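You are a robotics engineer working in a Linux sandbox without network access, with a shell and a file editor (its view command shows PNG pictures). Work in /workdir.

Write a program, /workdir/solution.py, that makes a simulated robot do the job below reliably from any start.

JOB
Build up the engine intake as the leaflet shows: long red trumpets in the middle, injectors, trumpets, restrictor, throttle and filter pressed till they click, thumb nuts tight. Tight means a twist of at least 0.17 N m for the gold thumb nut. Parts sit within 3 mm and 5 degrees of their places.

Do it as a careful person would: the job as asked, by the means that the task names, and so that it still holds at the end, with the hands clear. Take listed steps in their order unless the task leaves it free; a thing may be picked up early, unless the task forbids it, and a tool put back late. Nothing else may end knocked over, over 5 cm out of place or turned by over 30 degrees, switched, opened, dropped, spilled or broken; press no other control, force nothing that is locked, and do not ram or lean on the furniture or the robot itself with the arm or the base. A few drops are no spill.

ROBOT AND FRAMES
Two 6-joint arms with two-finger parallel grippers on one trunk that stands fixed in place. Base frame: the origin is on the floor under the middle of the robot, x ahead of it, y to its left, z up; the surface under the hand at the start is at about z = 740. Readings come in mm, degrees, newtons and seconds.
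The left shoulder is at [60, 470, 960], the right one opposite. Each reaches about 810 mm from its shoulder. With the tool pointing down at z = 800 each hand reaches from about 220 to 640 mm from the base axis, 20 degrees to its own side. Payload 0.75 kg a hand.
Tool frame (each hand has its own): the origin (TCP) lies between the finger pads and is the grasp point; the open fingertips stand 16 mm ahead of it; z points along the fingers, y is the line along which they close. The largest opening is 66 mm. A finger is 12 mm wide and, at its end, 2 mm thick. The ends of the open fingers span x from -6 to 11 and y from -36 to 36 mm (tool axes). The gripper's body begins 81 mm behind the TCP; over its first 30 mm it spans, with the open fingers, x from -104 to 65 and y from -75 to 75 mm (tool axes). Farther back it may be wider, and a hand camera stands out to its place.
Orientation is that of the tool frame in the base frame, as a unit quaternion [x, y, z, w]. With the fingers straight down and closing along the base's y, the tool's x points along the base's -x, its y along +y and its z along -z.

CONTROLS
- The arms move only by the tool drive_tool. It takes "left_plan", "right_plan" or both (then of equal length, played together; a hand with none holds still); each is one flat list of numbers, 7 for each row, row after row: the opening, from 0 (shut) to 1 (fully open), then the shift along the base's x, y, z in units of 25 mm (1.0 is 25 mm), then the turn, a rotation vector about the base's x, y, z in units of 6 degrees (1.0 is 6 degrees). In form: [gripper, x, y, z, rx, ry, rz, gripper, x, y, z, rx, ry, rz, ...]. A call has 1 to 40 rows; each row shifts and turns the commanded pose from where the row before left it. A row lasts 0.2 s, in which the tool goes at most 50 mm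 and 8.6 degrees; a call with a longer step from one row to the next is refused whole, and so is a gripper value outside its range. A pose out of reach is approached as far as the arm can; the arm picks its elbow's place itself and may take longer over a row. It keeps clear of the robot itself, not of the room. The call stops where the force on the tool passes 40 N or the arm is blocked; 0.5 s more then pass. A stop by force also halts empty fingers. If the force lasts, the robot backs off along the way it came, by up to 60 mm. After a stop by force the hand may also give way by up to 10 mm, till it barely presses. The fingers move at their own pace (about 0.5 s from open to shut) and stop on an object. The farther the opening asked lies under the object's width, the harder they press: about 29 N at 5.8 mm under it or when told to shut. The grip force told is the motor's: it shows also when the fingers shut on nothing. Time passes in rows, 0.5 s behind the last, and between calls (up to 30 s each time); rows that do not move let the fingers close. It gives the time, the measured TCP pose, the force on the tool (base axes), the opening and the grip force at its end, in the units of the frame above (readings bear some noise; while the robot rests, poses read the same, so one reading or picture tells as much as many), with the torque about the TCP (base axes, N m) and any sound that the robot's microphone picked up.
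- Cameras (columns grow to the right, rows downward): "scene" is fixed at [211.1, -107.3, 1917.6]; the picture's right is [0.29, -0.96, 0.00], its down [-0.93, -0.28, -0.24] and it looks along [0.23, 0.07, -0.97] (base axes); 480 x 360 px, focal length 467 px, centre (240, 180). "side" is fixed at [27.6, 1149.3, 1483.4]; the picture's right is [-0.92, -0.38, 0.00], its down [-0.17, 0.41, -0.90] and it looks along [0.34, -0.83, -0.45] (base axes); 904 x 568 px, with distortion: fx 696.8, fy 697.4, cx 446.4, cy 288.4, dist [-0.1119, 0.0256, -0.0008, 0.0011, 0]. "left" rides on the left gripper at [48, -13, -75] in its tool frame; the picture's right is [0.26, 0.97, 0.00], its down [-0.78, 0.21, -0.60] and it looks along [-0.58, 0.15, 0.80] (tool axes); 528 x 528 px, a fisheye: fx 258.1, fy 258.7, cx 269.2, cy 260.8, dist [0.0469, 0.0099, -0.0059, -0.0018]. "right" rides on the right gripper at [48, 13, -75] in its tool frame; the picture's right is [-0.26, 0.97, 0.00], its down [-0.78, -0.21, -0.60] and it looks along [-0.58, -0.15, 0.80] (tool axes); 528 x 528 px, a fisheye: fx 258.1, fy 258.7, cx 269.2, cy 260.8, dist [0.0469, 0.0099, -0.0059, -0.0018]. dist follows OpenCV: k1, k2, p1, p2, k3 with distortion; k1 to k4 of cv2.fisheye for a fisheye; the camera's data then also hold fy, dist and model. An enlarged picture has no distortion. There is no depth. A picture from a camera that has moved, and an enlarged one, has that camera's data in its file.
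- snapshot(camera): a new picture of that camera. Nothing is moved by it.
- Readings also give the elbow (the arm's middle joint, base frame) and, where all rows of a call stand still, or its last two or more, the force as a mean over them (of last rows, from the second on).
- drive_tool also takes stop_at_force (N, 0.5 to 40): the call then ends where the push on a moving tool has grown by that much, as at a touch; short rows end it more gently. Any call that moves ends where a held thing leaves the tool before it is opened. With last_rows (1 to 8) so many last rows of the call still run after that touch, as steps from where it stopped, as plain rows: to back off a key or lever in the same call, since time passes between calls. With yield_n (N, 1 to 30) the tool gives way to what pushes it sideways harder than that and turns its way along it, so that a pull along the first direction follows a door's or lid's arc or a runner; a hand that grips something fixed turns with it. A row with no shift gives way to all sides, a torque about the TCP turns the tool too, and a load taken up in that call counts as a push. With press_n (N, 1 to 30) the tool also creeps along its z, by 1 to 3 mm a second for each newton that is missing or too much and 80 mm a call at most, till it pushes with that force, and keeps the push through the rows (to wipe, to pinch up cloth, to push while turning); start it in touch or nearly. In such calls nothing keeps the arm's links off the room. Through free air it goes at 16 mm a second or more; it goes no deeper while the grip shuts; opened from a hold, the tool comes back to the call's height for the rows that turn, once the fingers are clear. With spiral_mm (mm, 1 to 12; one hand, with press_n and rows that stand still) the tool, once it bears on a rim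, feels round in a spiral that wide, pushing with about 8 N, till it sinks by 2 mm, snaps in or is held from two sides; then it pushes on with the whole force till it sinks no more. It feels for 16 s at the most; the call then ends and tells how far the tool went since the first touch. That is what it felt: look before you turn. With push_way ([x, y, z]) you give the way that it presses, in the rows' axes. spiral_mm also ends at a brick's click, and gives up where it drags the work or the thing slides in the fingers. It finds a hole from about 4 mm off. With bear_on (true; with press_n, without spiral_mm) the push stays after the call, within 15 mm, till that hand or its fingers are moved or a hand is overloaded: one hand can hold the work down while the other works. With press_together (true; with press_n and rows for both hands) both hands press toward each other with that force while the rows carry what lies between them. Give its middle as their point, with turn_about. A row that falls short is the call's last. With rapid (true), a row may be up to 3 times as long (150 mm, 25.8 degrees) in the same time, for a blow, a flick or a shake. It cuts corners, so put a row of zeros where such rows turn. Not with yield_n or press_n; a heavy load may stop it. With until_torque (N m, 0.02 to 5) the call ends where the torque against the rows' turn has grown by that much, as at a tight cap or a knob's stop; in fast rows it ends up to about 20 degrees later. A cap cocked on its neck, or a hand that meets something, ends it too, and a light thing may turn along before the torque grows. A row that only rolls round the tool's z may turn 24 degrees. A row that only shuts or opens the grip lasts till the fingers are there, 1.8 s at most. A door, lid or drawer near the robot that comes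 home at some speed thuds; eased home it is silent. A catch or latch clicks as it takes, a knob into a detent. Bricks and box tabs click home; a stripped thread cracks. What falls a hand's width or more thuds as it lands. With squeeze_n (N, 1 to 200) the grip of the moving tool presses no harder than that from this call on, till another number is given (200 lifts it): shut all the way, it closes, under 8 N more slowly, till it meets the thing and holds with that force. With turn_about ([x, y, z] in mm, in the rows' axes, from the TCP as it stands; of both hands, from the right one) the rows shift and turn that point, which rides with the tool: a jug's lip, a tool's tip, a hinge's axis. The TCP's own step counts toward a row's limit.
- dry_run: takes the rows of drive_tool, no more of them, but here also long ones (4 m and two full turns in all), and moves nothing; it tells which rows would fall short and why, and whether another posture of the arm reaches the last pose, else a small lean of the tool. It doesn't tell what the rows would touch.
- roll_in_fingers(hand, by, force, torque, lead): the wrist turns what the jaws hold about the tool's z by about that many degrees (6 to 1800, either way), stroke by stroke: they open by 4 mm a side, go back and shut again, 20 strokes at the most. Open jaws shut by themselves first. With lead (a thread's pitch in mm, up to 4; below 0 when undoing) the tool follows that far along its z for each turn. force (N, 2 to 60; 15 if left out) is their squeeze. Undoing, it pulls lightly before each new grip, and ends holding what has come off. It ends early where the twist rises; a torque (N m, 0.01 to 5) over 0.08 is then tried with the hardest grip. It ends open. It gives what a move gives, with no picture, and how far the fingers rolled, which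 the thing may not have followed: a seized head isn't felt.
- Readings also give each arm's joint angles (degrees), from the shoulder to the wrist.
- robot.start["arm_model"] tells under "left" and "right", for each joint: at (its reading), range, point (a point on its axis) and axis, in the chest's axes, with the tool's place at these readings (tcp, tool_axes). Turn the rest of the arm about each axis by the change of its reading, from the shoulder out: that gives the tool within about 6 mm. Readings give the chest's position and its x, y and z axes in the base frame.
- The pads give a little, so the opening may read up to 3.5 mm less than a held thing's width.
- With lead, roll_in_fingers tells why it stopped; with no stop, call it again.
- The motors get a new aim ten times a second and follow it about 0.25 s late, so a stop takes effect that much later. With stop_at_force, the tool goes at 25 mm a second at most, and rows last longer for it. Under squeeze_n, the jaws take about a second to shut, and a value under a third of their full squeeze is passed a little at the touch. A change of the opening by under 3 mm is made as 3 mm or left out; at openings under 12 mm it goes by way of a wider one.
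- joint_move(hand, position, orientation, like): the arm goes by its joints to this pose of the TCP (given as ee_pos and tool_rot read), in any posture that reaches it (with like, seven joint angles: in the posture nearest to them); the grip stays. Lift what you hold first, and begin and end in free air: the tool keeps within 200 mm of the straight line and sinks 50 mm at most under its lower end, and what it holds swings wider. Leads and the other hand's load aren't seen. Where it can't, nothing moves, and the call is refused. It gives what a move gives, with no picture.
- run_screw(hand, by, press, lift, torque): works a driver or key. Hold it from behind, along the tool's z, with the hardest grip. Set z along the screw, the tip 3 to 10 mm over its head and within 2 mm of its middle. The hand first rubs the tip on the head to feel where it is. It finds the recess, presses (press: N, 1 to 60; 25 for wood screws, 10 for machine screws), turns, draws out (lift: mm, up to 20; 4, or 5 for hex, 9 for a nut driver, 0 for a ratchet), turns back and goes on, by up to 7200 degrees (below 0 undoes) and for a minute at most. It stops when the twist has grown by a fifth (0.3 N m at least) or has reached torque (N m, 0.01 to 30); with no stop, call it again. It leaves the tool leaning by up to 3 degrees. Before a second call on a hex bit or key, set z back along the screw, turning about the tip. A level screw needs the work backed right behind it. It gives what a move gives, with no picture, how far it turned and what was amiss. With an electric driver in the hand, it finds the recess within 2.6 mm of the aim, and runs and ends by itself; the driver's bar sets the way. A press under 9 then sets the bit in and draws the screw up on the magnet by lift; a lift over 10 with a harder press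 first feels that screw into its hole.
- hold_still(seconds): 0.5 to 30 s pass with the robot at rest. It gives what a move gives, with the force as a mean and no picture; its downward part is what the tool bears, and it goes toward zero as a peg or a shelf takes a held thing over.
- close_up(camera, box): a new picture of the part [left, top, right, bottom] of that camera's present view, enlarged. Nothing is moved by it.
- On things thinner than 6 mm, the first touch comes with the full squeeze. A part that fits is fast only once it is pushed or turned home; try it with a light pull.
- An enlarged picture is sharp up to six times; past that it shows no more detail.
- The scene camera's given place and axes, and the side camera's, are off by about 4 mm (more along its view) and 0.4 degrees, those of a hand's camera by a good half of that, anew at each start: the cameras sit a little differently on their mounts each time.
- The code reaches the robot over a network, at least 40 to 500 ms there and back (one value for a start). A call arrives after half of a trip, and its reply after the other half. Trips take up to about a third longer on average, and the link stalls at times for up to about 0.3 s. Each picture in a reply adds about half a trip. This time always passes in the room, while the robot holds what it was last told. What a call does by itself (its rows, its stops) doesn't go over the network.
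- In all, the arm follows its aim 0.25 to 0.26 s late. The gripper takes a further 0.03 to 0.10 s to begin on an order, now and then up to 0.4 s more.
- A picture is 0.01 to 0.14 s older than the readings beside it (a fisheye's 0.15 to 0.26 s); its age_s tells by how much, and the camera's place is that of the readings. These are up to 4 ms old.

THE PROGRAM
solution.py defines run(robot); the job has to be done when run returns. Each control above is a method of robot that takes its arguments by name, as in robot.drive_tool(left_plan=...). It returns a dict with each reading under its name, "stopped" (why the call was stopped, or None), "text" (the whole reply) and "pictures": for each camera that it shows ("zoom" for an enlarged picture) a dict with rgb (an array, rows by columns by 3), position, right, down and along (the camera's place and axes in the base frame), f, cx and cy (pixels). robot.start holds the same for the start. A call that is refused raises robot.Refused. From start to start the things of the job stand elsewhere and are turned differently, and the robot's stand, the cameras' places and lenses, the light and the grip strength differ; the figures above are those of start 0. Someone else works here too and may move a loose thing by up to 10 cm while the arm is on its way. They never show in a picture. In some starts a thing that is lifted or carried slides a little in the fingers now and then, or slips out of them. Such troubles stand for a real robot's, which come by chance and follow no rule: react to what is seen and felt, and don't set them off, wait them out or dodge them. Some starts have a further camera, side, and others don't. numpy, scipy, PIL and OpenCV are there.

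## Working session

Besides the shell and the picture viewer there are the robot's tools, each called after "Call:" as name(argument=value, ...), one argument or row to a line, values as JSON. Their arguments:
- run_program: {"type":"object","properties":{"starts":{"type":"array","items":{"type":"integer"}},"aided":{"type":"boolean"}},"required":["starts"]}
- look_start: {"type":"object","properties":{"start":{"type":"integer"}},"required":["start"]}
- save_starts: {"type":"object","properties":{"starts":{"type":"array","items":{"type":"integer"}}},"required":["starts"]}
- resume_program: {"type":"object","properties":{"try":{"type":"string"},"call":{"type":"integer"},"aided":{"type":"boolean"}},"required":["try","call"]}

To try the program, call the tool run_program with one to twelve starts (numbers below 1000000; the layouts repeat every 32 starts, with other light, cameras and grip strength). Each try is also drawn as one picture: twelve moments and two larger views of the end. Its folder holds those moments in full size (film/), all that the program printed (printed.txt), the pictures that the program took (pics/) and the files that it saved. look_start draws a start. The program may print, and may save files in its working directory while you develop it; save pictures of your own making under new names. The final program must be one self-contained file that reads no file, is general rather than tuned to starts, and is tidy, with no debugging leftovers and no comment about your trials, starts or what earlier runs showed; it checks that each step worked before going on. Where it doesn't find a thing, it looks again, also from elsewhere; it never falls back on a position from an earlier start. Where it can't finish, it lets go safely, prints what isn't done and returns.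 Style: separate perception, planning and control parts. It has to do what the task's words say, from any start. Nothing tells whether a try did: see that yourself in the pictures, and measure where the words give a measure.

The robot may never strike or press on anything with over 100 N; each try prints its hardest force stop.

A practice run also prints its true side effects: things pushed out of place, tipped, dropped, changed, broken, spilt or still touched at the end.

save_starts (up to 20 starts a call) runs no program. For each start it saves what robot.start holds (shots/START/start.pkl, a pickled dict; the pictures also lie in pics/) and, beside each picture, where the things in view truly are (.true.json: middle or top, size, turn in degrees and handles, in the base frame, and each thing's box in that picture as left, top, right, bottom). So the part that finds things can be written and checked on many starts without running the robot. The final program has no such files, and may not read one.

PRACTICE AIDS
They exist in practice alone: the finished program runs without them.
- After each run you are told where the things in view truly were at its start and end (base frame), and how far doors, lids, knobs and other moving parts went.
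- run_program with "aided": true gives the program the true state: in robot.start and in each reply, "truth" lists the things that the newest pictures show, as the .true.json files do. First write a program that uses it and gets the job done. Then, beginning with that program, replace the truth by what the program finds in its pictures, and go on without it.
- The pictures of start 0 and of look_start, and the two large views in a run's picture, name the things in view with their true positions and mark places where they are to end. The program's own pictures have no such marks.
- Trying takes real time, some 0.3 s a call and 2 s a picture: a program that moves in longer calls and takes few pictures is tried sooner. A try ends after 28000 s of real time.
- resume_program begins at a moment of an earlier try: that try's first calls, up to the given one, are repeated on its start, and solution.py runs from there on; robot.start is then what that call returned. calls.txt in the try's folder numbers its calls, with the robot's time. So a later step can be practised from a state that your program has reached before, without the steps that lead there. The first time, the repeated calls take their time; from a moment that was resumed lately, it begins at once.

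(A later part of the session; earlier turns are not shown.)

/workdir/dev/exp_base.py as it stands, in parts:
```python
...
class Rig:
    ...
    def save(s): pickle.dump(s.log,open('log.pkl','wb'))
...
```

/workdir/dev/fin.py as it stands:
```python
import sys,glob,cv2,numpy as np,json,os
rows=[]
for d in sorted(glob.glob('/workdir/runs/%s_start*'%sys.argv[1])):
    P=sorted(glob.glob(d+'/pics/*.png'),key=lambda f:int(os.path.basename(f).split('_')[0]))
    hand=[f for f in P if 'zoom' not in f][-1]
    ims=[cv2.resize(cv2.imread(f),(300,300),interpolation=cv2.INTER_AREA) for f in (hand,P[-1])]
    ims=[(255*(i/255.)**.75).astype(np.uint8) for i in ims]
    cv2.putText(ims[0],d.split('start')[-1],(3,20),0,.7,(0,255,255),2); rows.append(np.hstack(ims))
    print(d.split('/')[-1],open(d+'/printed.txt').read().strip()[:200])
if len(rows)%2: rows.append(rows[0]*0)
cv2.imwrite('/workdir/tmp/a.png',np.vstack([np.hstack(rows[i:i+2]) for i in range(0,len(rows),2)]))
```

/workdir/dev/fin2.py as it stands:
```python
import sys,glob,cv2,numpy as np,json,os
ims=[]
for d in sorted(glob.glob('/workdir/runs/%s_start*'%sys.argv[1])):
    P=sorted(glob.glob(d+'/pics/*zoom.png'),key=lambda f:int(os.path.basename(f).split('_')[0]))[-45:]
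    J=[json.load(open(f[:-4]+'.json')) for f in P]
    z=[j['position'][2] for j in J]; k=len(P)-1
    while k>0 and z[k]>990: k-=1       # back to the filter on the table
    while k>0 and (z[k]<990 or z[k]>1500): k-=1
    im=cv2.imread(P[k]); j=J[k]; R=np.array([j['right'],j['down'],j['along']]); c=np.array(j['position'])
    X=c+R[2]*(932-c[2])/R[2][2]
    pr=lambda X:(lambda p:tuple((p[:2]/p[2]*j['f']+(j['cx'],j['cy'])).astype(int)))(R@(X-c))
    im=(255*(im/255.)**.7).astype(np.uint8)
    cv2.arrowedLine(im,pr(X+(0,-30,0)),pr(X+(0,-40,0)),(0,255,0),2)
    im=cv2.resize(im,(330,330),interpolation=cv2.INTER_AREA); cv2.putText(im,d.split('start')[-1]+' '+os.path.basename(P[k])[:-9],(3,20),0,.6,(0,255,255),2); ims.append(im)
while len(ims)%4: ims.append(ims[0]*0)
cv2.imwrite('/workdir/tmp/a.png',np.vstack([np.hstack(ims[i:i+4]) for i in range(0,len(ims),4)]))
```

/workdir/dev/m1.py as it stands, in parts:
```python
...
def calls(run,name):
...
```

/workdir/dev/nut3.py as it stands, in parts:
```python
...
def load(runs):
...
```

View /workdir/tmp/b.png

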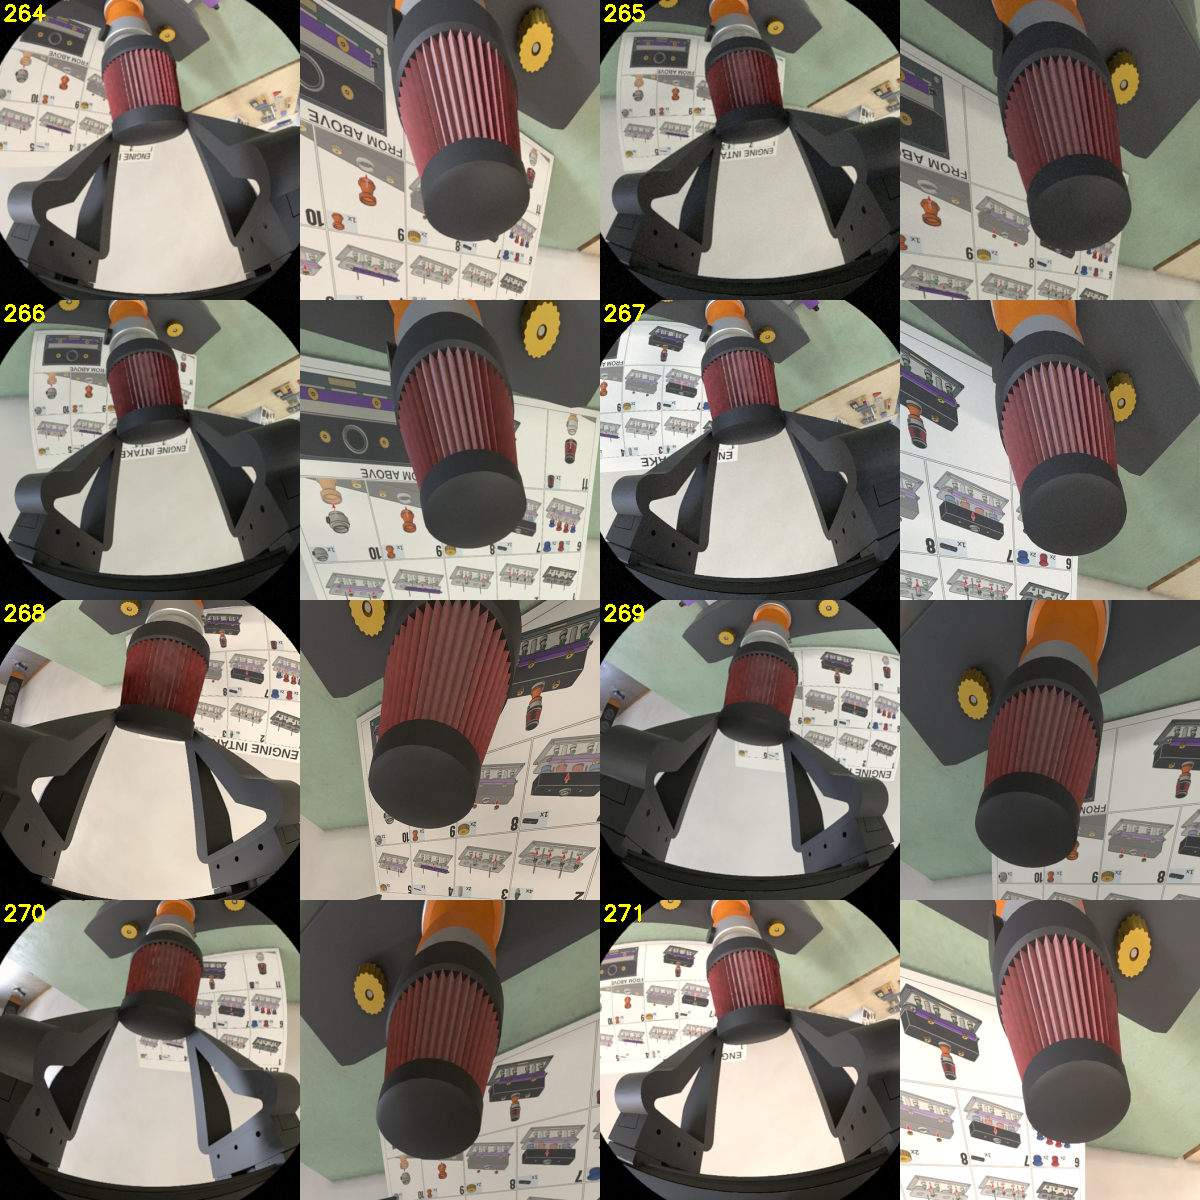

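View /workdir/tmp/a.png

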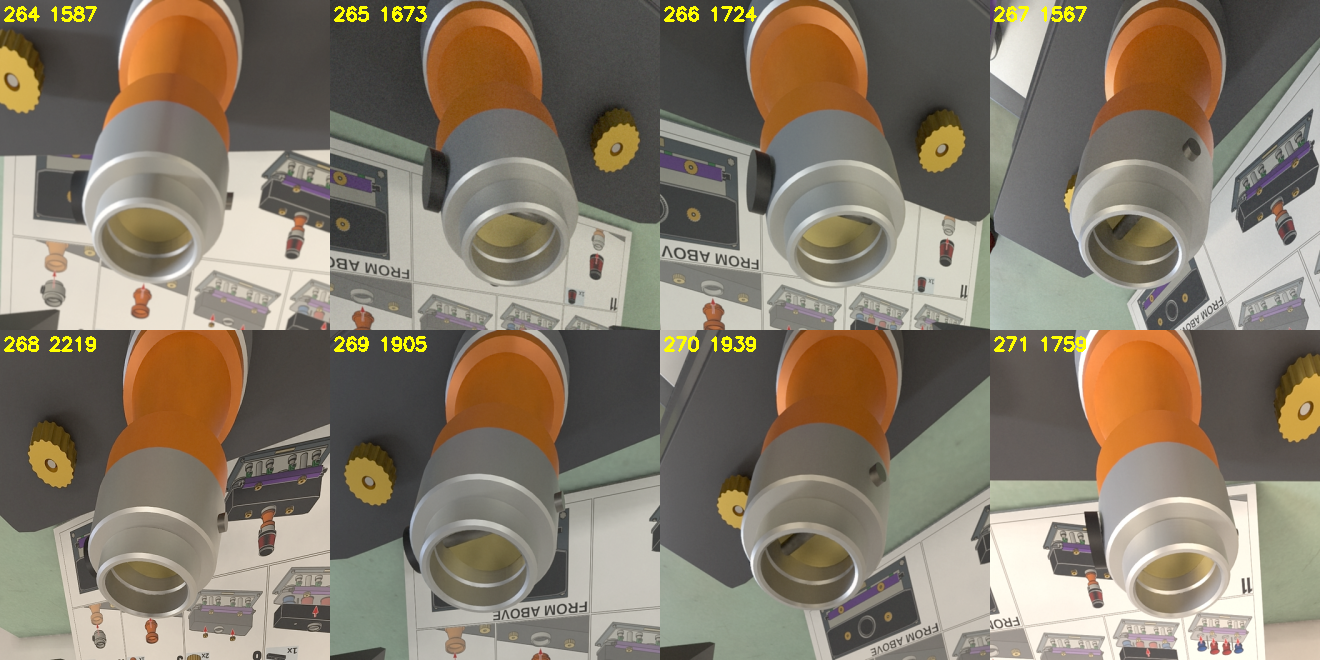

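Call:
run_program(
  starts=[280,281,282,283,284,285,286,287],
  aided=false,
)

```text
start 280: the program ran to its end; ended at 3000 s after 1641 calls; force stops 0; side effects: none; picture: runs/062_start280/film.png
truly, at the start (base frame, mm): rail pillar middle [527.0, 198.0, 763.0], turned -85.0 degrees; rail pillar middle [639.0, 216.0, 763.0], turned -63.0 degrees; fuel rail middle [331.0, -45.0, 749.0], turned -90.0 degrees; plenum cover middle [451.0, 343.0, 778.0], turned -10.0 degrees; fuel injector middle [382.0, 93.0, 773.0], turned -89.0 degrees; fuel injector middle [383.0, 38.0, 773.0], turned -89.0 degrees; fuel injector middle [384.0, -17.0, 773.0], turned -89.0 degrees; fuel injector middle [386.0, -72.0, 773.0], turned -89.0 degrees; gold thumb nut middle [317.0, 158.0, 746.0], turned -116.0 degrees; gold thumb nut middle [391.0, 192.0, 746.0], turned -105.0 degrees; short intake trumpet middle [414.0, -159.0, 758.0], turned -101.0 degrees; long intake trumpet middle [338.0, -285.0, 765.0], turned -67.0 degrees; long intake trumpet middle [497.0, -206.0, 765.0], turned -75.0 degrees; short intake trumpet middle [409.0, -373.0, 758.0], turned -89.0 degrees; gold thumb nut middle [486.0, 183.0, 746.0], turned -84.0 degrees; gold thumb nut middle [430.0, 245.0, 746.0], turned -95.0 degrees
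truly, at the end (base frame, mm): rail pillar middle [477.0, 85.0, 777.0], turned -143.0 degrees; rail pillar middle [477.0, -55.0, 777.0], turned -91.0 degrees; fuel rail middle [477.0, 14.0, 809.0], turned -90.0 degrees; plenum cover middle [554.0, 15.0, 834.0], turned -90.0 degrees; fuel injector middle [473.0, 120.0, 782.0], turned -90.0 degrees; fuel injector middle [473.0, 50.0, 782.0], turned -90.0 degrees; fuel injector middle [473.0, -20.0, 782.0], turned -90.0 degrees; fuel injector middle [473.0, -90.0, 782.0], turned -89.0 degrees; gold thumb nut middle [555.0, -55.0, 864.0], turned 176.0 degrees; gold thumb nut middle [477.0, 85.0, 824.0], turned -93.0 degrees; short intake trumpet middle [555.0, 120.0, 806.0], turned -112.0 degrees; long intake trumpet middle [555.0, -20.0, 813.0], turned 3.0 degrees; long intake trumpet middle [555.0, 50.0, 813.0], turned -16.0 degrees; short intake trumpet middle [555.0, -90.0, 806.0], turned -6.0 degrees; gold thumb nut middle [477.0, -55.0, 824.0], turned -90.0 degrees; gold thumb nut middle [555.0, 85.0, 864.0], turned -90.0 degrees

start 281: the program ran to its end; ended at 3111 s after 2055 calls; force stops 2, the hardest at 40 N; side effects: none; picture: runs/062_start281/film.png
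truly, at the start (base frame, mm): rail pillar middle [504.0, 184.0, 763.0], turned -77.0 degrees; rail pillar middle [556.0, 179.0, 763.0], turned -126.0 degrees; fuel rail middle [343.0, -48.0, 749.0], turned -88.0 degrees; plenum cover middle [634.0, 362.0, 778.0], turned -17.0 degrees; fuel injector middle [428.0, 138.0, 773.0], turned -95.0 degrees; fuel injector middle [423.0, 83.0, 773.0], turned -95.0 degrees; fuel injector middle [419.0, 29.0, 773.0], turned -95.0 degrees; fuel injector middle [414.0, -26.0, 773.0], turned -95.0 degrees; gold thumb nut middle [367.0, 134.0, 746.0], turned -102.0 degrees; gold thumb nut middle [353.0, 190.0, 746.0], turned -123.0 degrees; short intake trumpet middle [414.0, -150.0, 758.0], turned -58.0 degrees; long intake trumpet middle [421.0, -327.0, 765.0], turned -119.0 degrees; long intake trumpet middle [563.0, -159.0, 765.0], turned -71.0 degrees; short intake trumpet middle [602.0, -386.0, 758.0], turned -121.0 degrees; gold thumb nut middle [612.0, 225.0, 746.0], turned -88.0 degrees; gold thumb nut middle [459.0, 251.0, 746.0], turned -95.0 degrees
truly, at the end (base frame, mm): rail pillar middle [527.0, 84.0, 777.0], turned -129.0 degrees; rail pillar middle [528.0, -55.0, 777.0], turned -138.0 degrees; fuel rail middle [527.0, 15.0, 809.0], turned -90.0 degrees; plenum cover middle [604.0, 14.0, 834.0], turned -90.0 degrees; fuel injector middle [523.0, 50.0, 782.0], turned -91.0 degrees; fuel injector middle [523.0, 120.0, 782.0], turned -89.0 degrees; fuel injector middle [523.0, -20.0, 782.0], turned -90.0 degrees; fuel injector middle [523.0, -90.0, 782.0], turned -91.0 degrees; gold thumb nut middle [527.0, -55.0, 824.0], turned -98.0 degrees; gold thumb nut middle [605.0, 85.0, 864.0], turned -177.0 degrees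; short intake trumpet middle [605.0, 120.0, 806.0], turned -58.0 degrees; long intake trumpet middle [605.0, -20.0, 813.0], turned -54.0 degrees; long intake trumpet middle [605.0, 50.0, 813.0], turned -122.0 degrees; short intake trumpet middle [605.0, -90.0, 806.0], turned -59.0 degrees; gold thumb nut middle [527.0, 85.0, 824.0], turned -136.0 degrees; gold thumb nut middle [605.0, -55.0, 864.0], turned -140.0 degrees

start 282: the program ran to its end; ended at 4287 s after 2148 calls; force stops 0; side effects: none; picture: runs/062_start282/film.png
truly, at the start (base frame, mm): rail pillar middle [582.0, 175.0, 763.0], turned -120.0 degrees; rail pillar middle [626.0, 190.0, 763.0], turned -103.0 degrees; fuel rail middle [373.0, 29.0, 749.0], turned -84.0 degrees; plenum cover middle [648.0, 382.0, 778.0], turned -12.0 degrees; fuel injector middle [451.0, 116.0, 773.0], turned -87.0 degrees; fuel injector middle [454.0, 61.0, 773.0], turned -87.0 degrees; fuel injector middle [458.0, 6.0, 773.0], turned -87.0 degrees; fuel injector middle [461.0, -49.0, 773.0], turned -87.0 degrees; gold thumb nut middle [378.0, 242.0, 746.0], turned -82.0 degrees; gold thumb nut middle [436.0, 176.0, 746.0], turned -85.0 degrees; short intake trumpet middle [470.0, -210.0, 758.0], turned -90.0 degrees; long intake trumpet middle [392.0, -185.0, 765.0], turned -62.0 degrees; long intake trumpet middle [545.0, -208.0, 765.0], turned -73.0 degrees; short intake trumpet middle [476.0, -355.0, 758.0], turned -82.0 degrees; gold thumb nut middle [479.0, 182.0, 746.0], turned -68.0 degrees; gold thumb nut middle [608.0, 268.0, 746.0], turned -69.0 degrees
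truly, at the end (base frame, mm): rail pillar middle [526.0, 85.0, 777.0], turned -92.0 degrees; rail pillar middle [528.0, -55.0, 777.0], turned -95.0 degrees; fuel rail middle [527.0, 14.0, 809.0], turned -90.0 degrees; plenum cover middle [604.0, 14.0, 834.0], turned -90.0 degrees; fuel injector middle [523.0, 120.0, 782.0], turned -91.0 degrees; fuel injector middle [523.0, -20.0, 782.0], turned -92.0 degrees; fuel injector middle [523.0, 50.0, 782.0], turned -91.0 degrees; fuel injector middle [523.0, -90.0, 782.0], turned -90.0 degrees; gold thumb nut middle [605.0, 85.0, 864.0], turned -88.0 degrees; gold thumb nut middle [605.0, -55.0, 864.0], turned -101.0 degrees; short intake trumpet middle [605.0, 120.0, 806.0], turned -32.0 degrees; long intake trumpet middle [605.0, 50.0, 813.0], turned -60.0 degrees; long intake trumpet middle [605.0, -20.0, 813.0], turned -19.0 degrees; short intake trumpet middle [605.0, -90.0, 806.0], turned -21.0 degrees; gold thumb nut middle [527.0, 85.0, 824.0], turned -81.0 degrees; gold thumb nut middle [527.0, -55.0, 824.0], turned 174.0 degrees

start 283: the program ran to its end; ended at 2718 s after 1525 calls; force stops 0; side effects: none; picture: runs/062_start283/film.png
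truly, at the start (base frame, mm): rail pillar middle [417.0, 199.0, 763.0], turned -86.0 degrees; rail pillar middle [535.0, 241.0, 763.0], turned -80.0 degrees; fuel rail middle [276.0, -43.0, 749.0], turned -87.0 degrees; plenum cover middle [417.0, 357.0, 778.0], turned 16.0 degrees; fuel injector middle [334.0, 87.0, 773.0], turned -86.0 degrees; fuel injector middle [338.0, 32.0, 773.0], turned -86.0 degrees; fuel injector middle [341.0, -23.0, 773.0], turned -86.0 degrees; fuel injector middle [345.0, -78.0, 773.0], turned -86.0 degrees; gold thumb nut middle [280.0, 138.0, 746.0], turned -69.0 degrees; gold thumb nut middle [235.0, 202.0, 746.0], turned -69.0 degrees; short intake trumpet middle [343.0, -230.0, 758.0], turned -89.0 degrees; long intake trumpet middle [371.0, -314.0, 765.0], turned -124.0 degrees; long intake trumpet middle [444.0, -219.0, 765.0], turned -76.0 degrees; short intake trumpet middle [378.0, -416.0, 758.0], turned -100.0 degrees; gold thumb nut middle [356.0, 241.0, 746.0], turned -67.0 degrees; gold thumb nut middle [352.0, 152.0, 746.0], turned -55.0 degrees
truly, at the end (base frame, mm): rail pillar middle [427.0, 85.0, 777.0], turned -108.0 degrees; rail pillar middle [427.0, -56.0, 777.0], turned -161.0 degrees; fuel rail middle [427.0, 14.0, 809.0], turned -90.0 degrees; plenum cover middle [505.0, 16.0, 834.0], turned -90.0 degrees; fuel injector middle [423.0, 120.0, 782.0], turned -90.0 degrees; fuel injector middle [423.0, -20.0, 782.0], turned -90.0 degrees; fuel injector middle [423.0, 50.0, 782.0], turned -90.0 degrees; fuel injector middle [423.0, -90.0, 782.0], turned -91.0 degrees; gold thumb nut middle [427.0, 85.0, 824.0], turned -99.0 degrees; gold thumb nut middle [505.0, 85.0, 864.0], turned 4.0 degrees; short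 intake trumpet middle [505.0, 120.0, 806.0], turned -22.0 degrees; long intake trumpet middle [505.0, -20.0, 813.0], turned -55.0 degrees; long intake trumpet middle [505.0, 50.0, 813.0], turned -92.0 degrees; short intake trumpet middle [505.0, -90.0, 806.0], turned -20.0 degrees; gold thumb nut middle [505.0, -55.0, 864.0], turned -157.0 degrees; gold thumb nut middle [427.0, -55.0, 824.0], turned -126.0 degrees

start 284: the program ran to its end; ended at 3062 s after 1747 calls; force stops 0; side effects: none; picture: runs/062_start284/film.png
truly, at the start (base frame, mm): rail pillar middle [549.0, 173.0, 763.0], turned -68.0 degrees; rail pillar middle [592.0, 120.0, 763.0], turned -105.0 degrees; fuel rail middle [261.0, 13.0, 749.0], turned -87.0 degrees; plenum cover middle [441.0, 372.0, 778.0], turned -6.0 degrees; fuel injector middle [331.0, 34.0, 773.0], turned -84.0 degrees; fuel injector middle [337.0, -21.0, 773.0], turned -84.0 degrees; fuel injector middle [343.0, -75.0, 773.0], turned -84.0 degrees; fuel injector middle [349.0, -130.0, 773.0], turned -84.0 degrees; gold thumb nut middle [394.0, 176.0, 746.0], turned -90.0 degrees; gold thumb nut middle [456.0, 185.0, 746.0], turned -116.0 degrees; short intake trumpet middle [361.0, -243.0, 758.0], turned -93.0 degrees; long intake trumpet middle [280.0, -284.0, 765.0], turned -102.0 degrees; long intake trumpet middle [448.0, -190.0, 765.0], turned -128.0 degrees; short intake trumpet middle [413.0, -416.0, 758.0], turned -114.0 degrees; gold thumb nut middle [308.0, 181.0, 746.0], turned -97.0 degrees; gold thumb nut middle [527.0, 237.0, 746.0], turned -67.0 degrees
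truly, at the end (base frame, mm): rail pillar middle [427.0, -55.0, 777.0], turned -166.0 degrees; fuel rail middle [428.0, 15.0, 809.0], turned -90.0 degrees; plenum cover middle [504.0, 14.0, 834.0], turned -90.0 degrees; fuel injector middle [423.0, 120.0, 782.0], turned -89.0 degrees; fuel injector middle [423.0, -20.0, 782.0], turned -90.0 degrees; fuel injector middle [423.0, -90.0, 782.0], turned -89.0 degrees; fuel injector middle [423.0, 50.0, 782.0], turned -90.0 degrees; gold thumb nut middle [505.0, 85.0, 864.0], turned -95.0 degrees; gold thumb nut middle [427.0, 85.0, 824.0], turned -137.0 degrees; short intake trumpet middle [505.0, 120.0, 806.0], turned -14.0 degrees; long intake trumpet middle [505.0, -20.0, 813.0], turned -29.0 degrees; long intake trumpet middle [505.0, 50.0, 813.0], turned -167.0 degrees; short intake trumpet middle [505.0, -90.0, 806.0], turned -34.0 degrees; gold thumb nut middle [505.0, -55.0, 864.0], turned -89.0 degrees; gold thumb nut middle [427.0, -55.0, 824.0], turned -155.0 degrees; air restrictor middle [504.0, 14.0, 893.0], turned -114.0 degrees

start 285: the program ran to its end; ended at 2680 s after 1662 calls; force stops 0; side effects: none; picture: runs/062_start285/film.png
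truly, at the start (base frame, mm): rail pillar middle [516.0, 244.0, 763.0], turned -105.0 degrees; rail pillar middle [605.0, 231.0, 763.0], turned -105.0 degrees; fuel rail middle [257.0, -69.0, 749.0], turned -89.0 degrees; plenum cover middle [455.0, 381.0, 778.0], turned 20.0 degrees; fuel injector middle [331.0, 116.0, 773.0], turned -91.0 degrees; fuel injector middle [330.0, 61.0, 773.0], turned -91.0 degrees; fuel injector middle [329.0, 6.0, 773.0], turned -91.0 degrees; fuel injector middle [328.0, -49.0, 773.0], turned -91.0 degrees; gold thumb nut middle [295.0, 183.0, 746.0], turned -112.0 degrees; gold thumb nut middle [358.0, 248.0, 746.0], turned -105.0 degrees; short intake trumpet middle [339.0, -197.0, 758.0], turned -61.0 degrees; long intake trumpet middle [294.0, -288.0, 765.0], turned -96.0 degrees; long intake trumpet middle [458.0, -212.0, 765.0], turned -78.0 degrees; short intake trumpet middle [325.0, -374.0, 758.0], turned -104.0 degrees; gold thumb nut middle [368.0, 195.0, 746.0], turned -99.0 degrees; gold thumb nut middle [455.0, 220.0, 746.0], turned -112.0 degrees
truly, at the end (base frame, mm): rail pillar middle [427.0, 85.0, 777.0], turned -129.0 degrees; rail pillar middle [427.0, -56.0, 777.0], turned 175.0 degrees; fuel rail middle [427.0, 15.0, 809.0], turned -90.0 degrees; plenum cover middle [505.0, 14.0, 834.0], turned -90.0 degrees; fuel injector middle [423.0, 120.0, 782.0], turned -90.0 degrees; fuel injector middle [423.0, -20.0, 782.0], turned -91.0 degrees; fuel injector middle [423.0, 50.0, 782.0], turned -90.0 degrees; fuel injector middle [423.0, -90.0, 782.0], turned -90.0 degrees; gold thumb nut middle [505.0, 85.0, 864.0], turned 177.0 degrees; gold thumb nut middle [505.0, -55.0, 864.0], turned -102.0 degrees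; short intake trumpet middle [505.0, 120.0, 806.0], turned -69.0 degrees; long intake trumpet middle [505.0, -20.0, 813.0], turned -24.0 degrees; long intake trumpet middle [505.0, 50.0, 813.0], turned -32.0 degrees; short intake trumpet middle [505.0, -90.0, 806.0], turned -34.0 degrees; gold thumb nut middle [427.0, 85.0, 824.0], turned 161.0 degrees; gold thumb nut middle [427.0, -55.0, 824.0], turned -110.0 degrees

start 286: the program ran to its end; ended at 2794 s after 1715 calls; force stops 0; side effects: none; picture: runs/062_start286/film.png
truly, at the start (base frame, mm): rail pillar middle [424.0, 178.0, 763.0], turned -98.0 degrees; rail pillar middle [649.0, 236.0, 763.0], turned -123.0 degrees; fuel rail middle [315.0, 17.0, 749.0], turned -97.0 degrees; plenum cover middle [426.0, 388.0, 778.0], turned 10.0 degrees; fuel injector middle [381.0, 56.0, 773.0], turned -89.0 degrees; fuel injector middle [382.0, 1.0, 773.0], turned -89.0 degrees; fuel injector middle [384.0, -54.0, 773.0], turned -89.0 degrees; fuel injector middle [385.0, -109.0, 773.0], turned -89.0 degrees; gold thumb nut middle [302.0, 256.0, 746.0], turned -69.0 degrees; gold thumb nut middle [374.0, 129.0, 746.0], turned -82.0 degrees; short intake trumpet middle [399.0, -200.0, 758.0], turned -64.0 degrees; long intake trumpet middle [368.0, -320.0, 765.0], turned -77.0 degrees; long intake trumpet middle [496.0, -159.0, 765.0], turned -100.0 degrees; short intake trumpet middle [591.0, -310.0, 758.0], turned -90.0 degrees; gold thumb nut middle [572.0, 264.0, 746.0], turned -91.0 degrees; gold thumb nut middle [382.0, 212.0, 746.0], turned -61.0 degrees
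truly, at the end (base frame, mm): rail pillar middle [478.0, 85.0, 777.0], turned -127.0 degrees; rail pillar middle [476.0, -55.0, 777.0], turned -143.0 degrees; fuel rail middle [477.0, 15.0, 809.0], turned -90.0 degrees; plenum cover middle [554.0, 15.0, 834.0], turned -90.0 degrees; fuel injector middle [473.0, 120.0, 782.0], turned -91.0 degrees; fuel injector middle [473.0, 50.0, 782.0], turned -91.0 degrees; fuel injector middle [473.0, -20.0, 782.0], turned -89.0 degrees; fuel injector middle [473.0, -90.0, 782.0], turned -90.0 degrees; gold thumb nut middle [555.0, 85.0, 864.0], turned -158.0 degrees; gold thumb nut middle [477.0, 85.0, 824.0], turned -145.0 degrees; short intake trumpet middle [555.0, -90.0, 806.0], turned -87.0 degrees; long intake trumpet middle [555.0, -20.0, 813.0], turned -6.0 degrees; long intake trumpet middle [555.0, 50.0, 813.0], turned -139.0 degrees; short intake trumpet middle [555.0, 120.0, 806.0], turned -30.0 degrees; gold thumb nut middle [477.0, -55.0, 824.0], turned 179.0 degrees; gold thumb nut middle [555.0, -55.0, 864.0], turned -159.0 degrees

start 287: the program ran to its end; ended at 3841 s after 1891 calls; force stops 0; side effects: none; picture: runs/062_start287/film.png
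truly, at the start (base frame, mm): rail pillar middle [659.0, 220.0, 763.0], turned -77.0 degrees; rail pillar middle [561.0, 240.0, 763.0], turned -95.0 degrees; fuel rail middle [304.0, 30.0, 749.0], turned -97.0 degrees; plenum cover middle [520.0, 409.0, 778.0], turned -10.0 degrees; fuel injector middle [371.0, 156.0, 773.0], turned -90.0 degrees; fuel injector middle [371.0, 101.0, 773.0], turned -90.0 degrees; fuel injector middle [371.0, 46.0, 773.0], turned -90.0 degrees; fuel injector middle [372.0, -9.0, 773.0], turned -90.0 degrees; gold thumb nut middle [337.0, 293.0, 746.0], turned -74.0 degrees; gold thumb nut middle [438.0, 237.0, 746.0], turned -65.0 degrees; short intake trumpet middle [402.0, -121.0, 758.0], turned -54.0 degrees; long intake trumpet middle [399.0, -282.0, 765.0], turned -106.0 degrees; long intake trumpet middle [493.0, -178.0, 765.0], turned -80.0 degrees; short intake trumpet middle [586.0, -355.0, 758.0], turned -70.0 degrees; gold thumb nut middle [586.0, 306.0, 746.0], turned -115.0 degrees; gold thumb nut middle [615.0, 231.0, 746.0], turned -104.0 degrees
truly, at the end (base frame, mm): rail pillar middle [477.0, -6.0, 777.0], turned -136.0 degrees; rail pillar middle [477.0, 135.0, 777.0], turned -84.0 degrees; fuel rail middle [477.0, 64.0, 809.0], turned -90.0 degrees; plenum cover middle [554.0, 64.0, 834.0], turned -90.0 degrees; fuel injector middle [473.0, 170.0, 782.0], turned -90.0 degrees; fuel injector middle [473.0, 30.0, 782.0], turned -91.0 degrees; fuel injector middle [473.0, 100.0, 782.0], turned -91.0 degrees; fuel injector middle [473.0, -40.0, 782.0], turned -89.0 degrees; gold thumb nut middle [555.0, -5.0, 864.0], turned -69.0 degrees; gold thumb nut middle [477.0, 135.0, 824.0], turned -105.0 degrees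; short intake trumpet middle [555.0, 170.0, 806.0], turned -50.0 degrees; long intake trumpet middle [555.0, 30.0, 813.0], turned -122.0 degrees; long intake trumpet middle [555.0, 100.0, 813.0], turned -6.0 degrees; short intake trumpet middle [555.0, -40.0, 806.0], turned -80.0 degrees; gold thumb nut middle [477.0, -5.0, 824.0], turned 152.0 degrees; gold thumb nut middle [555.0, 135.0, 864.0], turned -92.0 degrees
```

```bash
cd /workdir; md5sum solution.py; python dev/fin.py 062; cp tmp/a.png tmp/b.png; python dev/fin2.py 062; python - <<'EOF'
import glob
for d in sorted(glob.glob('/workdir/runs/06[12]_start*')):
    L=[l.split() for l in open(d+'/calls.txt') if l[0].isdigit()]
    runs=[];n=0
    for l in L:
        if l[-1]=='close_up': n+=1
        else:
            if n>=6: runs.append(l[0])
            n=0
    print(d[-3:],'surveys at calls',runs)
EOF
```

```text
4aa9b937c577c4811b83ff326e0aa1c3  solution.py
062_start280 
062_start281 
062_start282 
062_start283 
062_start284 
062_start285 
062_start286 
062_start287 
264 surveys at calls ['11']
265 surveys at calls ['10']
266 surveys at calls ['12', '1667']
267 surveys at calls ['11']
268 surveys at calls ['12']
269 surveys at calls ['11', '884']
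270 surveys at calls ['12', '517']
271 surveys at calls ['12']
280 surveys at calls ['11', '76', '222']
281 surveys at calls ['12', '1920']
282 surveys at calls ['12', '1953']
283 surveys at calls ['9']
284 surveys at calls ['11']
285 surveys at calls ['11']
286 surveys at calls ['11', '957']
287 surveys at calls ['12']
```

View /workdir/tmp/b.png

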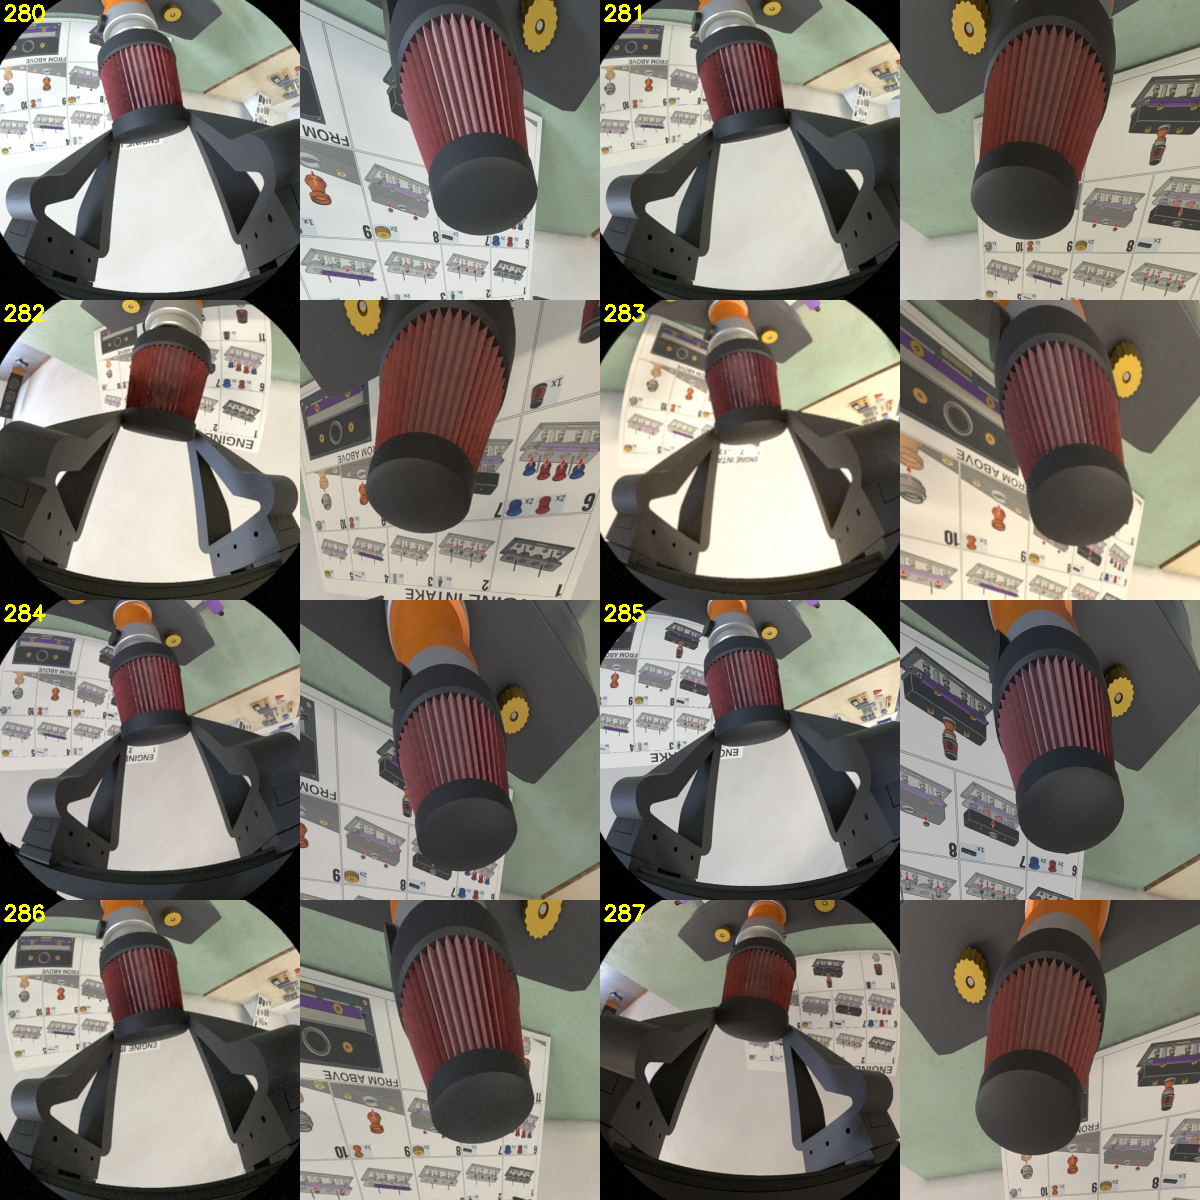

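View /workdir/tmp/a.png

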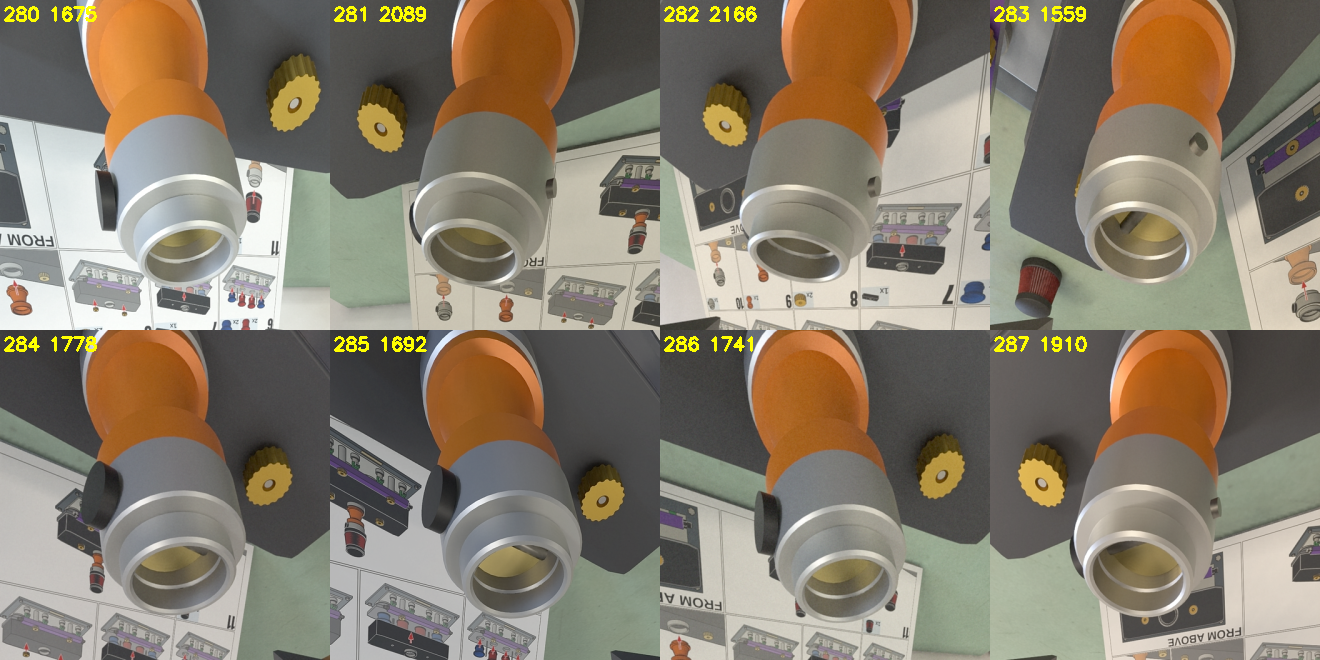

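```bash
cd /workdir && md5sum solution.py && ls -d */ | head -50 && find . -maxdepth 3 -type d \( -name '*061*' -o -name '*062*' \) | head -40
```

```text
4aa9b937c577c4811b83ff326e0aa1c3  solution.py
dev/
pics/
runs/
shots/
src/
src_v1/
src_v10/
src_v11/
src_v12/
src_v13/
src_v2/
src_v3/
src_v4/
src_v5/
src_v6/
src_v7/
src_v8/
src_v9/
start0/
tmp/
./runs/061_start268
./runs/062_start286
./runs/061_start271
./runs/061_start269
./runs/062_start280
./runs/061_start265
./runs/062_start283
./runs/062_start281
./runs/062_start282
./runs/061_start266
./runs/061_start264
./runs/062_start287
./runs/062_start284
./runs/061_start267
./runs/062_start285
./runs/061_start270
```

```bash
cd /workdir && ls runs/061_start266 && ls runs/061_start266/pics | head -8 && for p in 061_start266:1667 061_start269:884 061_start270:517 062_start280:76 062_start280:222 062_start281:1920 062_start282:1953 062_start286:957; do d=${p%%:*}; n=${p##*:}; echo "== $d $n"; awk -v n=$n '{k=$1+0} k>=n-12 && k<=n+1' runs/$d/calls.txt | cut -c1-190; done
```

```text
calls.txt
film
film.png
pics
printed.txt
solution.py
000_left.json
000_left.png
000_right.json
000_right.png
000_scene.json
000_scene.png
000_side.json
000_side.png
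== 061_start266 1667
1655 2743.9 s drive_tool
1656 2744.0 s close_up
1657 2749.1 s drive_tool
1658 2749.2 s close_up
1659 2749.4 s close_up
1660 2749.6 s close_up
1661 2749.8 s close_up
1662 2749.9 s close_up
1663 2750.1 s close_up
1664 2750.2 s close_up
1665 2750.3 s close_up
1666 2750.5 s close_up
1667 2759.8 s drive_tool
1668 2759.9 s close_up
== 061_start269 884
872 1499.8 s drive_tool
873 1505.7 s drive_tool
874 1505.8 s close_up
875 1512.4 s drive_tool
876 1512.5 s close_up
877 1512.7 s close_up
878 1512.9 s close_up
879 1513.0 s close_up
880 1513.2 s close_up
881 1513.3 s close_up
882 1513.5 s close_up
883 1513.6 s close_up
884 1523.2 s drive_tool
885 1523.3 s close_up
== 061_start270 517
505 1017.2 s drive_tool
506 1017.6 s close_up
507 1024.8 s drive_tool
508 1025.1 s close_up
509 1025.7 s close_up
510 1026.3 s close_up
511 1026.9 s close_up
512 1027.4 s close_up
513 1028.0 s close_up
514 1028.6 s close_up
515 1029.2 s close_up
516 1029.8 s close_up
517 1040.0 s drive_tool
518 1040.4 s close_up
== 062_start280 76
64 146.3 s drive_tool
65 147.4 s drive_tool
66 149.4 s drive_tool
67 154.6 s drive_tool
68 154.9 s close_up
69 155.2 s close_up
70 155.6 s close_up
71 156.0 s close_up
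72 156.4 s close_up
73 156.7 s close_up
74 157.1 s close_up
75 157.5 s close_up
76 167.9 s drive_tool
77 168.1 s close_up
== 062_start280 222
210 408.1 s drive_tool
211 409.3 s drive_tool
212 411.2 s drive_tool
213 416.1 s drive_tool
214 416.4 s close_up
215 416.8 s close_up
216 417.1 s close_up
217 417.5 s close_up
218 417.8 s close_up
219 418.2 s close_up
220 418.6 s close_up
221 419.0 s close_up
222 438.6 s drive_tool
223 438.9 s close_up
== 062_start281 1920
1908 2879.0 s drive_tool
1909 2879.0 s close_up
1910 2884.2 s drive_tool
1911 2884.3 s close_up
1912 2884.4 s close_up
1913 2884.4 s close_up
1914 2884.5 s close_up
1915 2884.6 s close_up
1916 2884.7 s close_up
1917 2884.8 s close_up
1918 2884.9 s close_up
1919 2884.9 s close_up
1920 2893.8 s drive_tool
1921 2893.9 s close_up
== 062_start282 1953
1941 3800.2 s drive_tool
1942 3802.3 s drive_tool
1943 3807.3 s drive_tool
1944 3807.8 s close_up
1945 3808.5 s close_up
1946 3809.2 s close_up
1947 3809.9 s close_up
1948 3810.6 s close_up
1949 3811.3 s close_up
1950 3812.0 s close_up
1951 3812.7 s close_up
1952 3813.3 s close_up
1953 3850.5 s drive_tool
1954 3850.9 s close_up
== 062_start286 957
945 1590.9 s drive_tool
946 1591.7 s drive_tool
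947 1593.5 s drive_tool
948 1599.7 s drive_tool
949 1599.8 s close_up
950 1599.9 s close_up
951 1600.0 s close_up
952 1600.1 s close_up
953 1600.2 s close_up
954 1600.4 s close_up
955 1600.5 s close_up
956 1600.6 s close_up
957 1609.2 s drive_tool
958 1609.3 s close_up
```

```bash
cd /workdir && ls runs/062_start280/pics | grep png | sort -n | sed -n 1,140p | tr '\n' ' '; echo; cat runs/062_start280/pics/$(ls runs/062_start280/pics | grep json | sort -n | sed -n 100p); echo; sed -n 1,80p runs/062_start280/calls.txt | awk '{printf "%s:%s ", $1,$4}'
```

```text
000_left.png 000_right.png 000_scene.png 000_side.png 004_zoom.png 005_zoom.png 006_zoom.png 007_zoom.png 008_zoom.png 009_zoom.png 010_zoom.png 011_zoom.png 014_left.png 016_left.png 019_left.png 021_left.png 024_left.png 027_left.png 029_left.png 034_right.png 036_right.png 039_right.png 041_right.png 044_right.png 047_right.png 049_right.png 054_zoom.png 060_zoom.png 061_zoom.png 062_zoom.png 065_zoom.png 073_zoom.png 086_zoom.png 087_zoom.png 088_zoom.png 089_zoom.png 090_zoom.png 091_zoom.png 092_zoom.png 093_zoom.png 096_zoom.png 098_zoom.png 105_zoom.png 107_zoom.png 108_left.png 117_zoom.png 122_zoom.png 126_zoom.png 132_zoom.png 134_zoom.png 135_right.png 144_zoom.png 151_zoom.png 155_zoom.png 160_zoom.png 162_zoom.png 163_left.png 171_zoom.png 179_zoom.png 181_zoom.png 190_zoom.png 192_zoom.png 193_left.png 201_zoom.png 207_zoom.png 210_zoom.png 216_zoom.png 218_zoom.png 219_left.png 231_zoom.png 236_zoom.png 238_zoom.png 249_zoom.png 250_zoom.png 251_zoom.png 252_zoom.png 253_zoom.png 254_zoom.png 255_zoom.png 256_zoom.png 259_zoom.png 268_zoom.png 270_zoom.png 280_zoom.png 286_zoom.png 289_zoom.png 290_left.png 302_zoom.png 307_zoom.png 309_left.png 315_left.png 317_left.png 318_left.png 332_left.png 336_left.png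 338_zoom.png 346_zoom.png 348_zoom.png 349_left.png 358_zoom.png 362_zoom.png 366_zoom.png 378_zoom.png 389_zoom.png 401_zoom.png 411_zoom.png 422_zoom.png 434_zoom.png 445_zoom.png 455_zoom.png 465_zoom.png 476_zoom.png 492_zoom.png 504_zoom.png 514_zoom.png 524_zoom.png 535_zoom.png 545_zoom.png 553_zoom.png 560_zoom.png 568_zoom.png 573_zoom.png 579_zoom.png 581_zoom.png 582_left.png 588_zoom.png 592_zoom.png 594_zoom.png 608_zoom.png 618_zoom.png 628_zoom.png 640_zoom.png 651_zoom.png 662_zoom.png 673_zoom.png 683_zoom.png 693_zoom.png 704_zoom.png 715_zoom.png 726_zoom.png 
{"position": [436.9, 30.1, 881.0], "right": [0.7846, 0.5752, -0.2312], "down": [0.3421, -0.0907, 0.9353], "along": [0.517, -0.813, -0.2679], "f": 1076.0, "cx": 236.3, "cy": 452.5, "age_s": 0.185}
1:drive_tool 2:drive_tool 3:close_up 4:close_up 5:close_up 6:close_up 7:close_up 8:close_up 9:close_up 10:close_up 11:drive_tool 12:snapshot 13:drive_tool 14:snapshot 15:drive_tool 16:snapshot 17:drive_tool 18:snapshot 19:drive_tool 20:snapshot 21:drive_tool 22:snapshot 23:drive_tool 24:snapshot 25:drive_tool 26:drive_tool 27:snapshot 28:drive_tool 29:snapshot 30:drive_tool 31:snapshot 32:drive_tool 33:snapshot 34:drive_tool 35:snapshot 36:drive_tool 37:snapshot 38:drive_tool 39:snapshot 40:drive_tool 41:drive_tool 42:close_up 43:drive_tool 44:drive_tool 45:drive_tool 46:drive_tool 47:close_up 48:close_up 49:close_up 50:drive_tool 51:close_up 52:drive_tool 53:drive_tool 54:drive_tool 55:drive_tool 56:drive_tool 57:drive_tool 58:close_up 59:drive_tool 60:drive_tool 61:drive_tool 62:drive_tool 63:drive_tool 64:drive_tool 65:drive_tool 66:drive_tool 67:drive_tool 68:close_up 69:close_up 70:close_up 71:close_up 72:close_up 73:close_up 74:close_up 75:close_up 76:drive_tool 77:close_up 78:drive_tool 79:close_up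 80:drive_tool 
```

```bash
cd /workdir && mkdir -p tmp && cat > tmp/mishap_sheet.py <<'E'
import glob, os, json, re
from PIL import Image, ImageDraw
cases=[('061_start266',1667),('061_start269',884),('061_start270',517),('062_start280',76),('062_start280',222),('062_start281',1920),('062_start282',1953),('062_start286',957)]
S=300
rows=[]
for d,n in cases:
    calls=[l.split() for l in open(f'runs/{d}/calls.txt') if l.strip()]
    pc=[int(c[0]) for c in calls if c[3] in('close_up','snapshot')]
    pics=sorted([p for p in glob.glob(f'runs/{d}/pics/*.png') if not os.path.basename(p).startswith('000')],key=lambda p:int(os.path.basename(p).split('_')[0]))
    print(d,len(pc),len(pics))
    m=list(zip(pc,pics))
    def hand(p):
        j=json.load(open(p[:-4]+'.json')); return j['position'][2]<1400
    before=[(c,p) for c,p in m if c<n and hand(p)][-5:]
    after=[(c,p) for c,p in m if c>n and hand(p)][:1]
    row=Image.new('RGB',(S*6,S))
    for i,(c,p) in enumerate(before+after):
        im=Image.open(p).convert('RGB'); im.thumbnail((S,S)); row.paste(im,(i*S,0))
        ImageDraw.Draw(row).text((i*S+3,3),f'{d[-3:]} call {c}',fill=(255,255,0))
    rows.append(row)
for k in range(2):
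    sh=Image.new('RGB',(S*6,S*4))
    for i,r in enumerate(rows[4*k:4*k+4]): sh.paste(r,(0,i*S))
    sh.save(f'tmp/mishaps_{k}.png')
E
python3 tmp/mishap_sheet.py
```

```text
061_start266 278 278
061_start269 303 303
061_start270 306 306
062_start280 283 283
062_start280 283 283
062_start281 326 326
062_start282 343 343
062_start286 284 284
```

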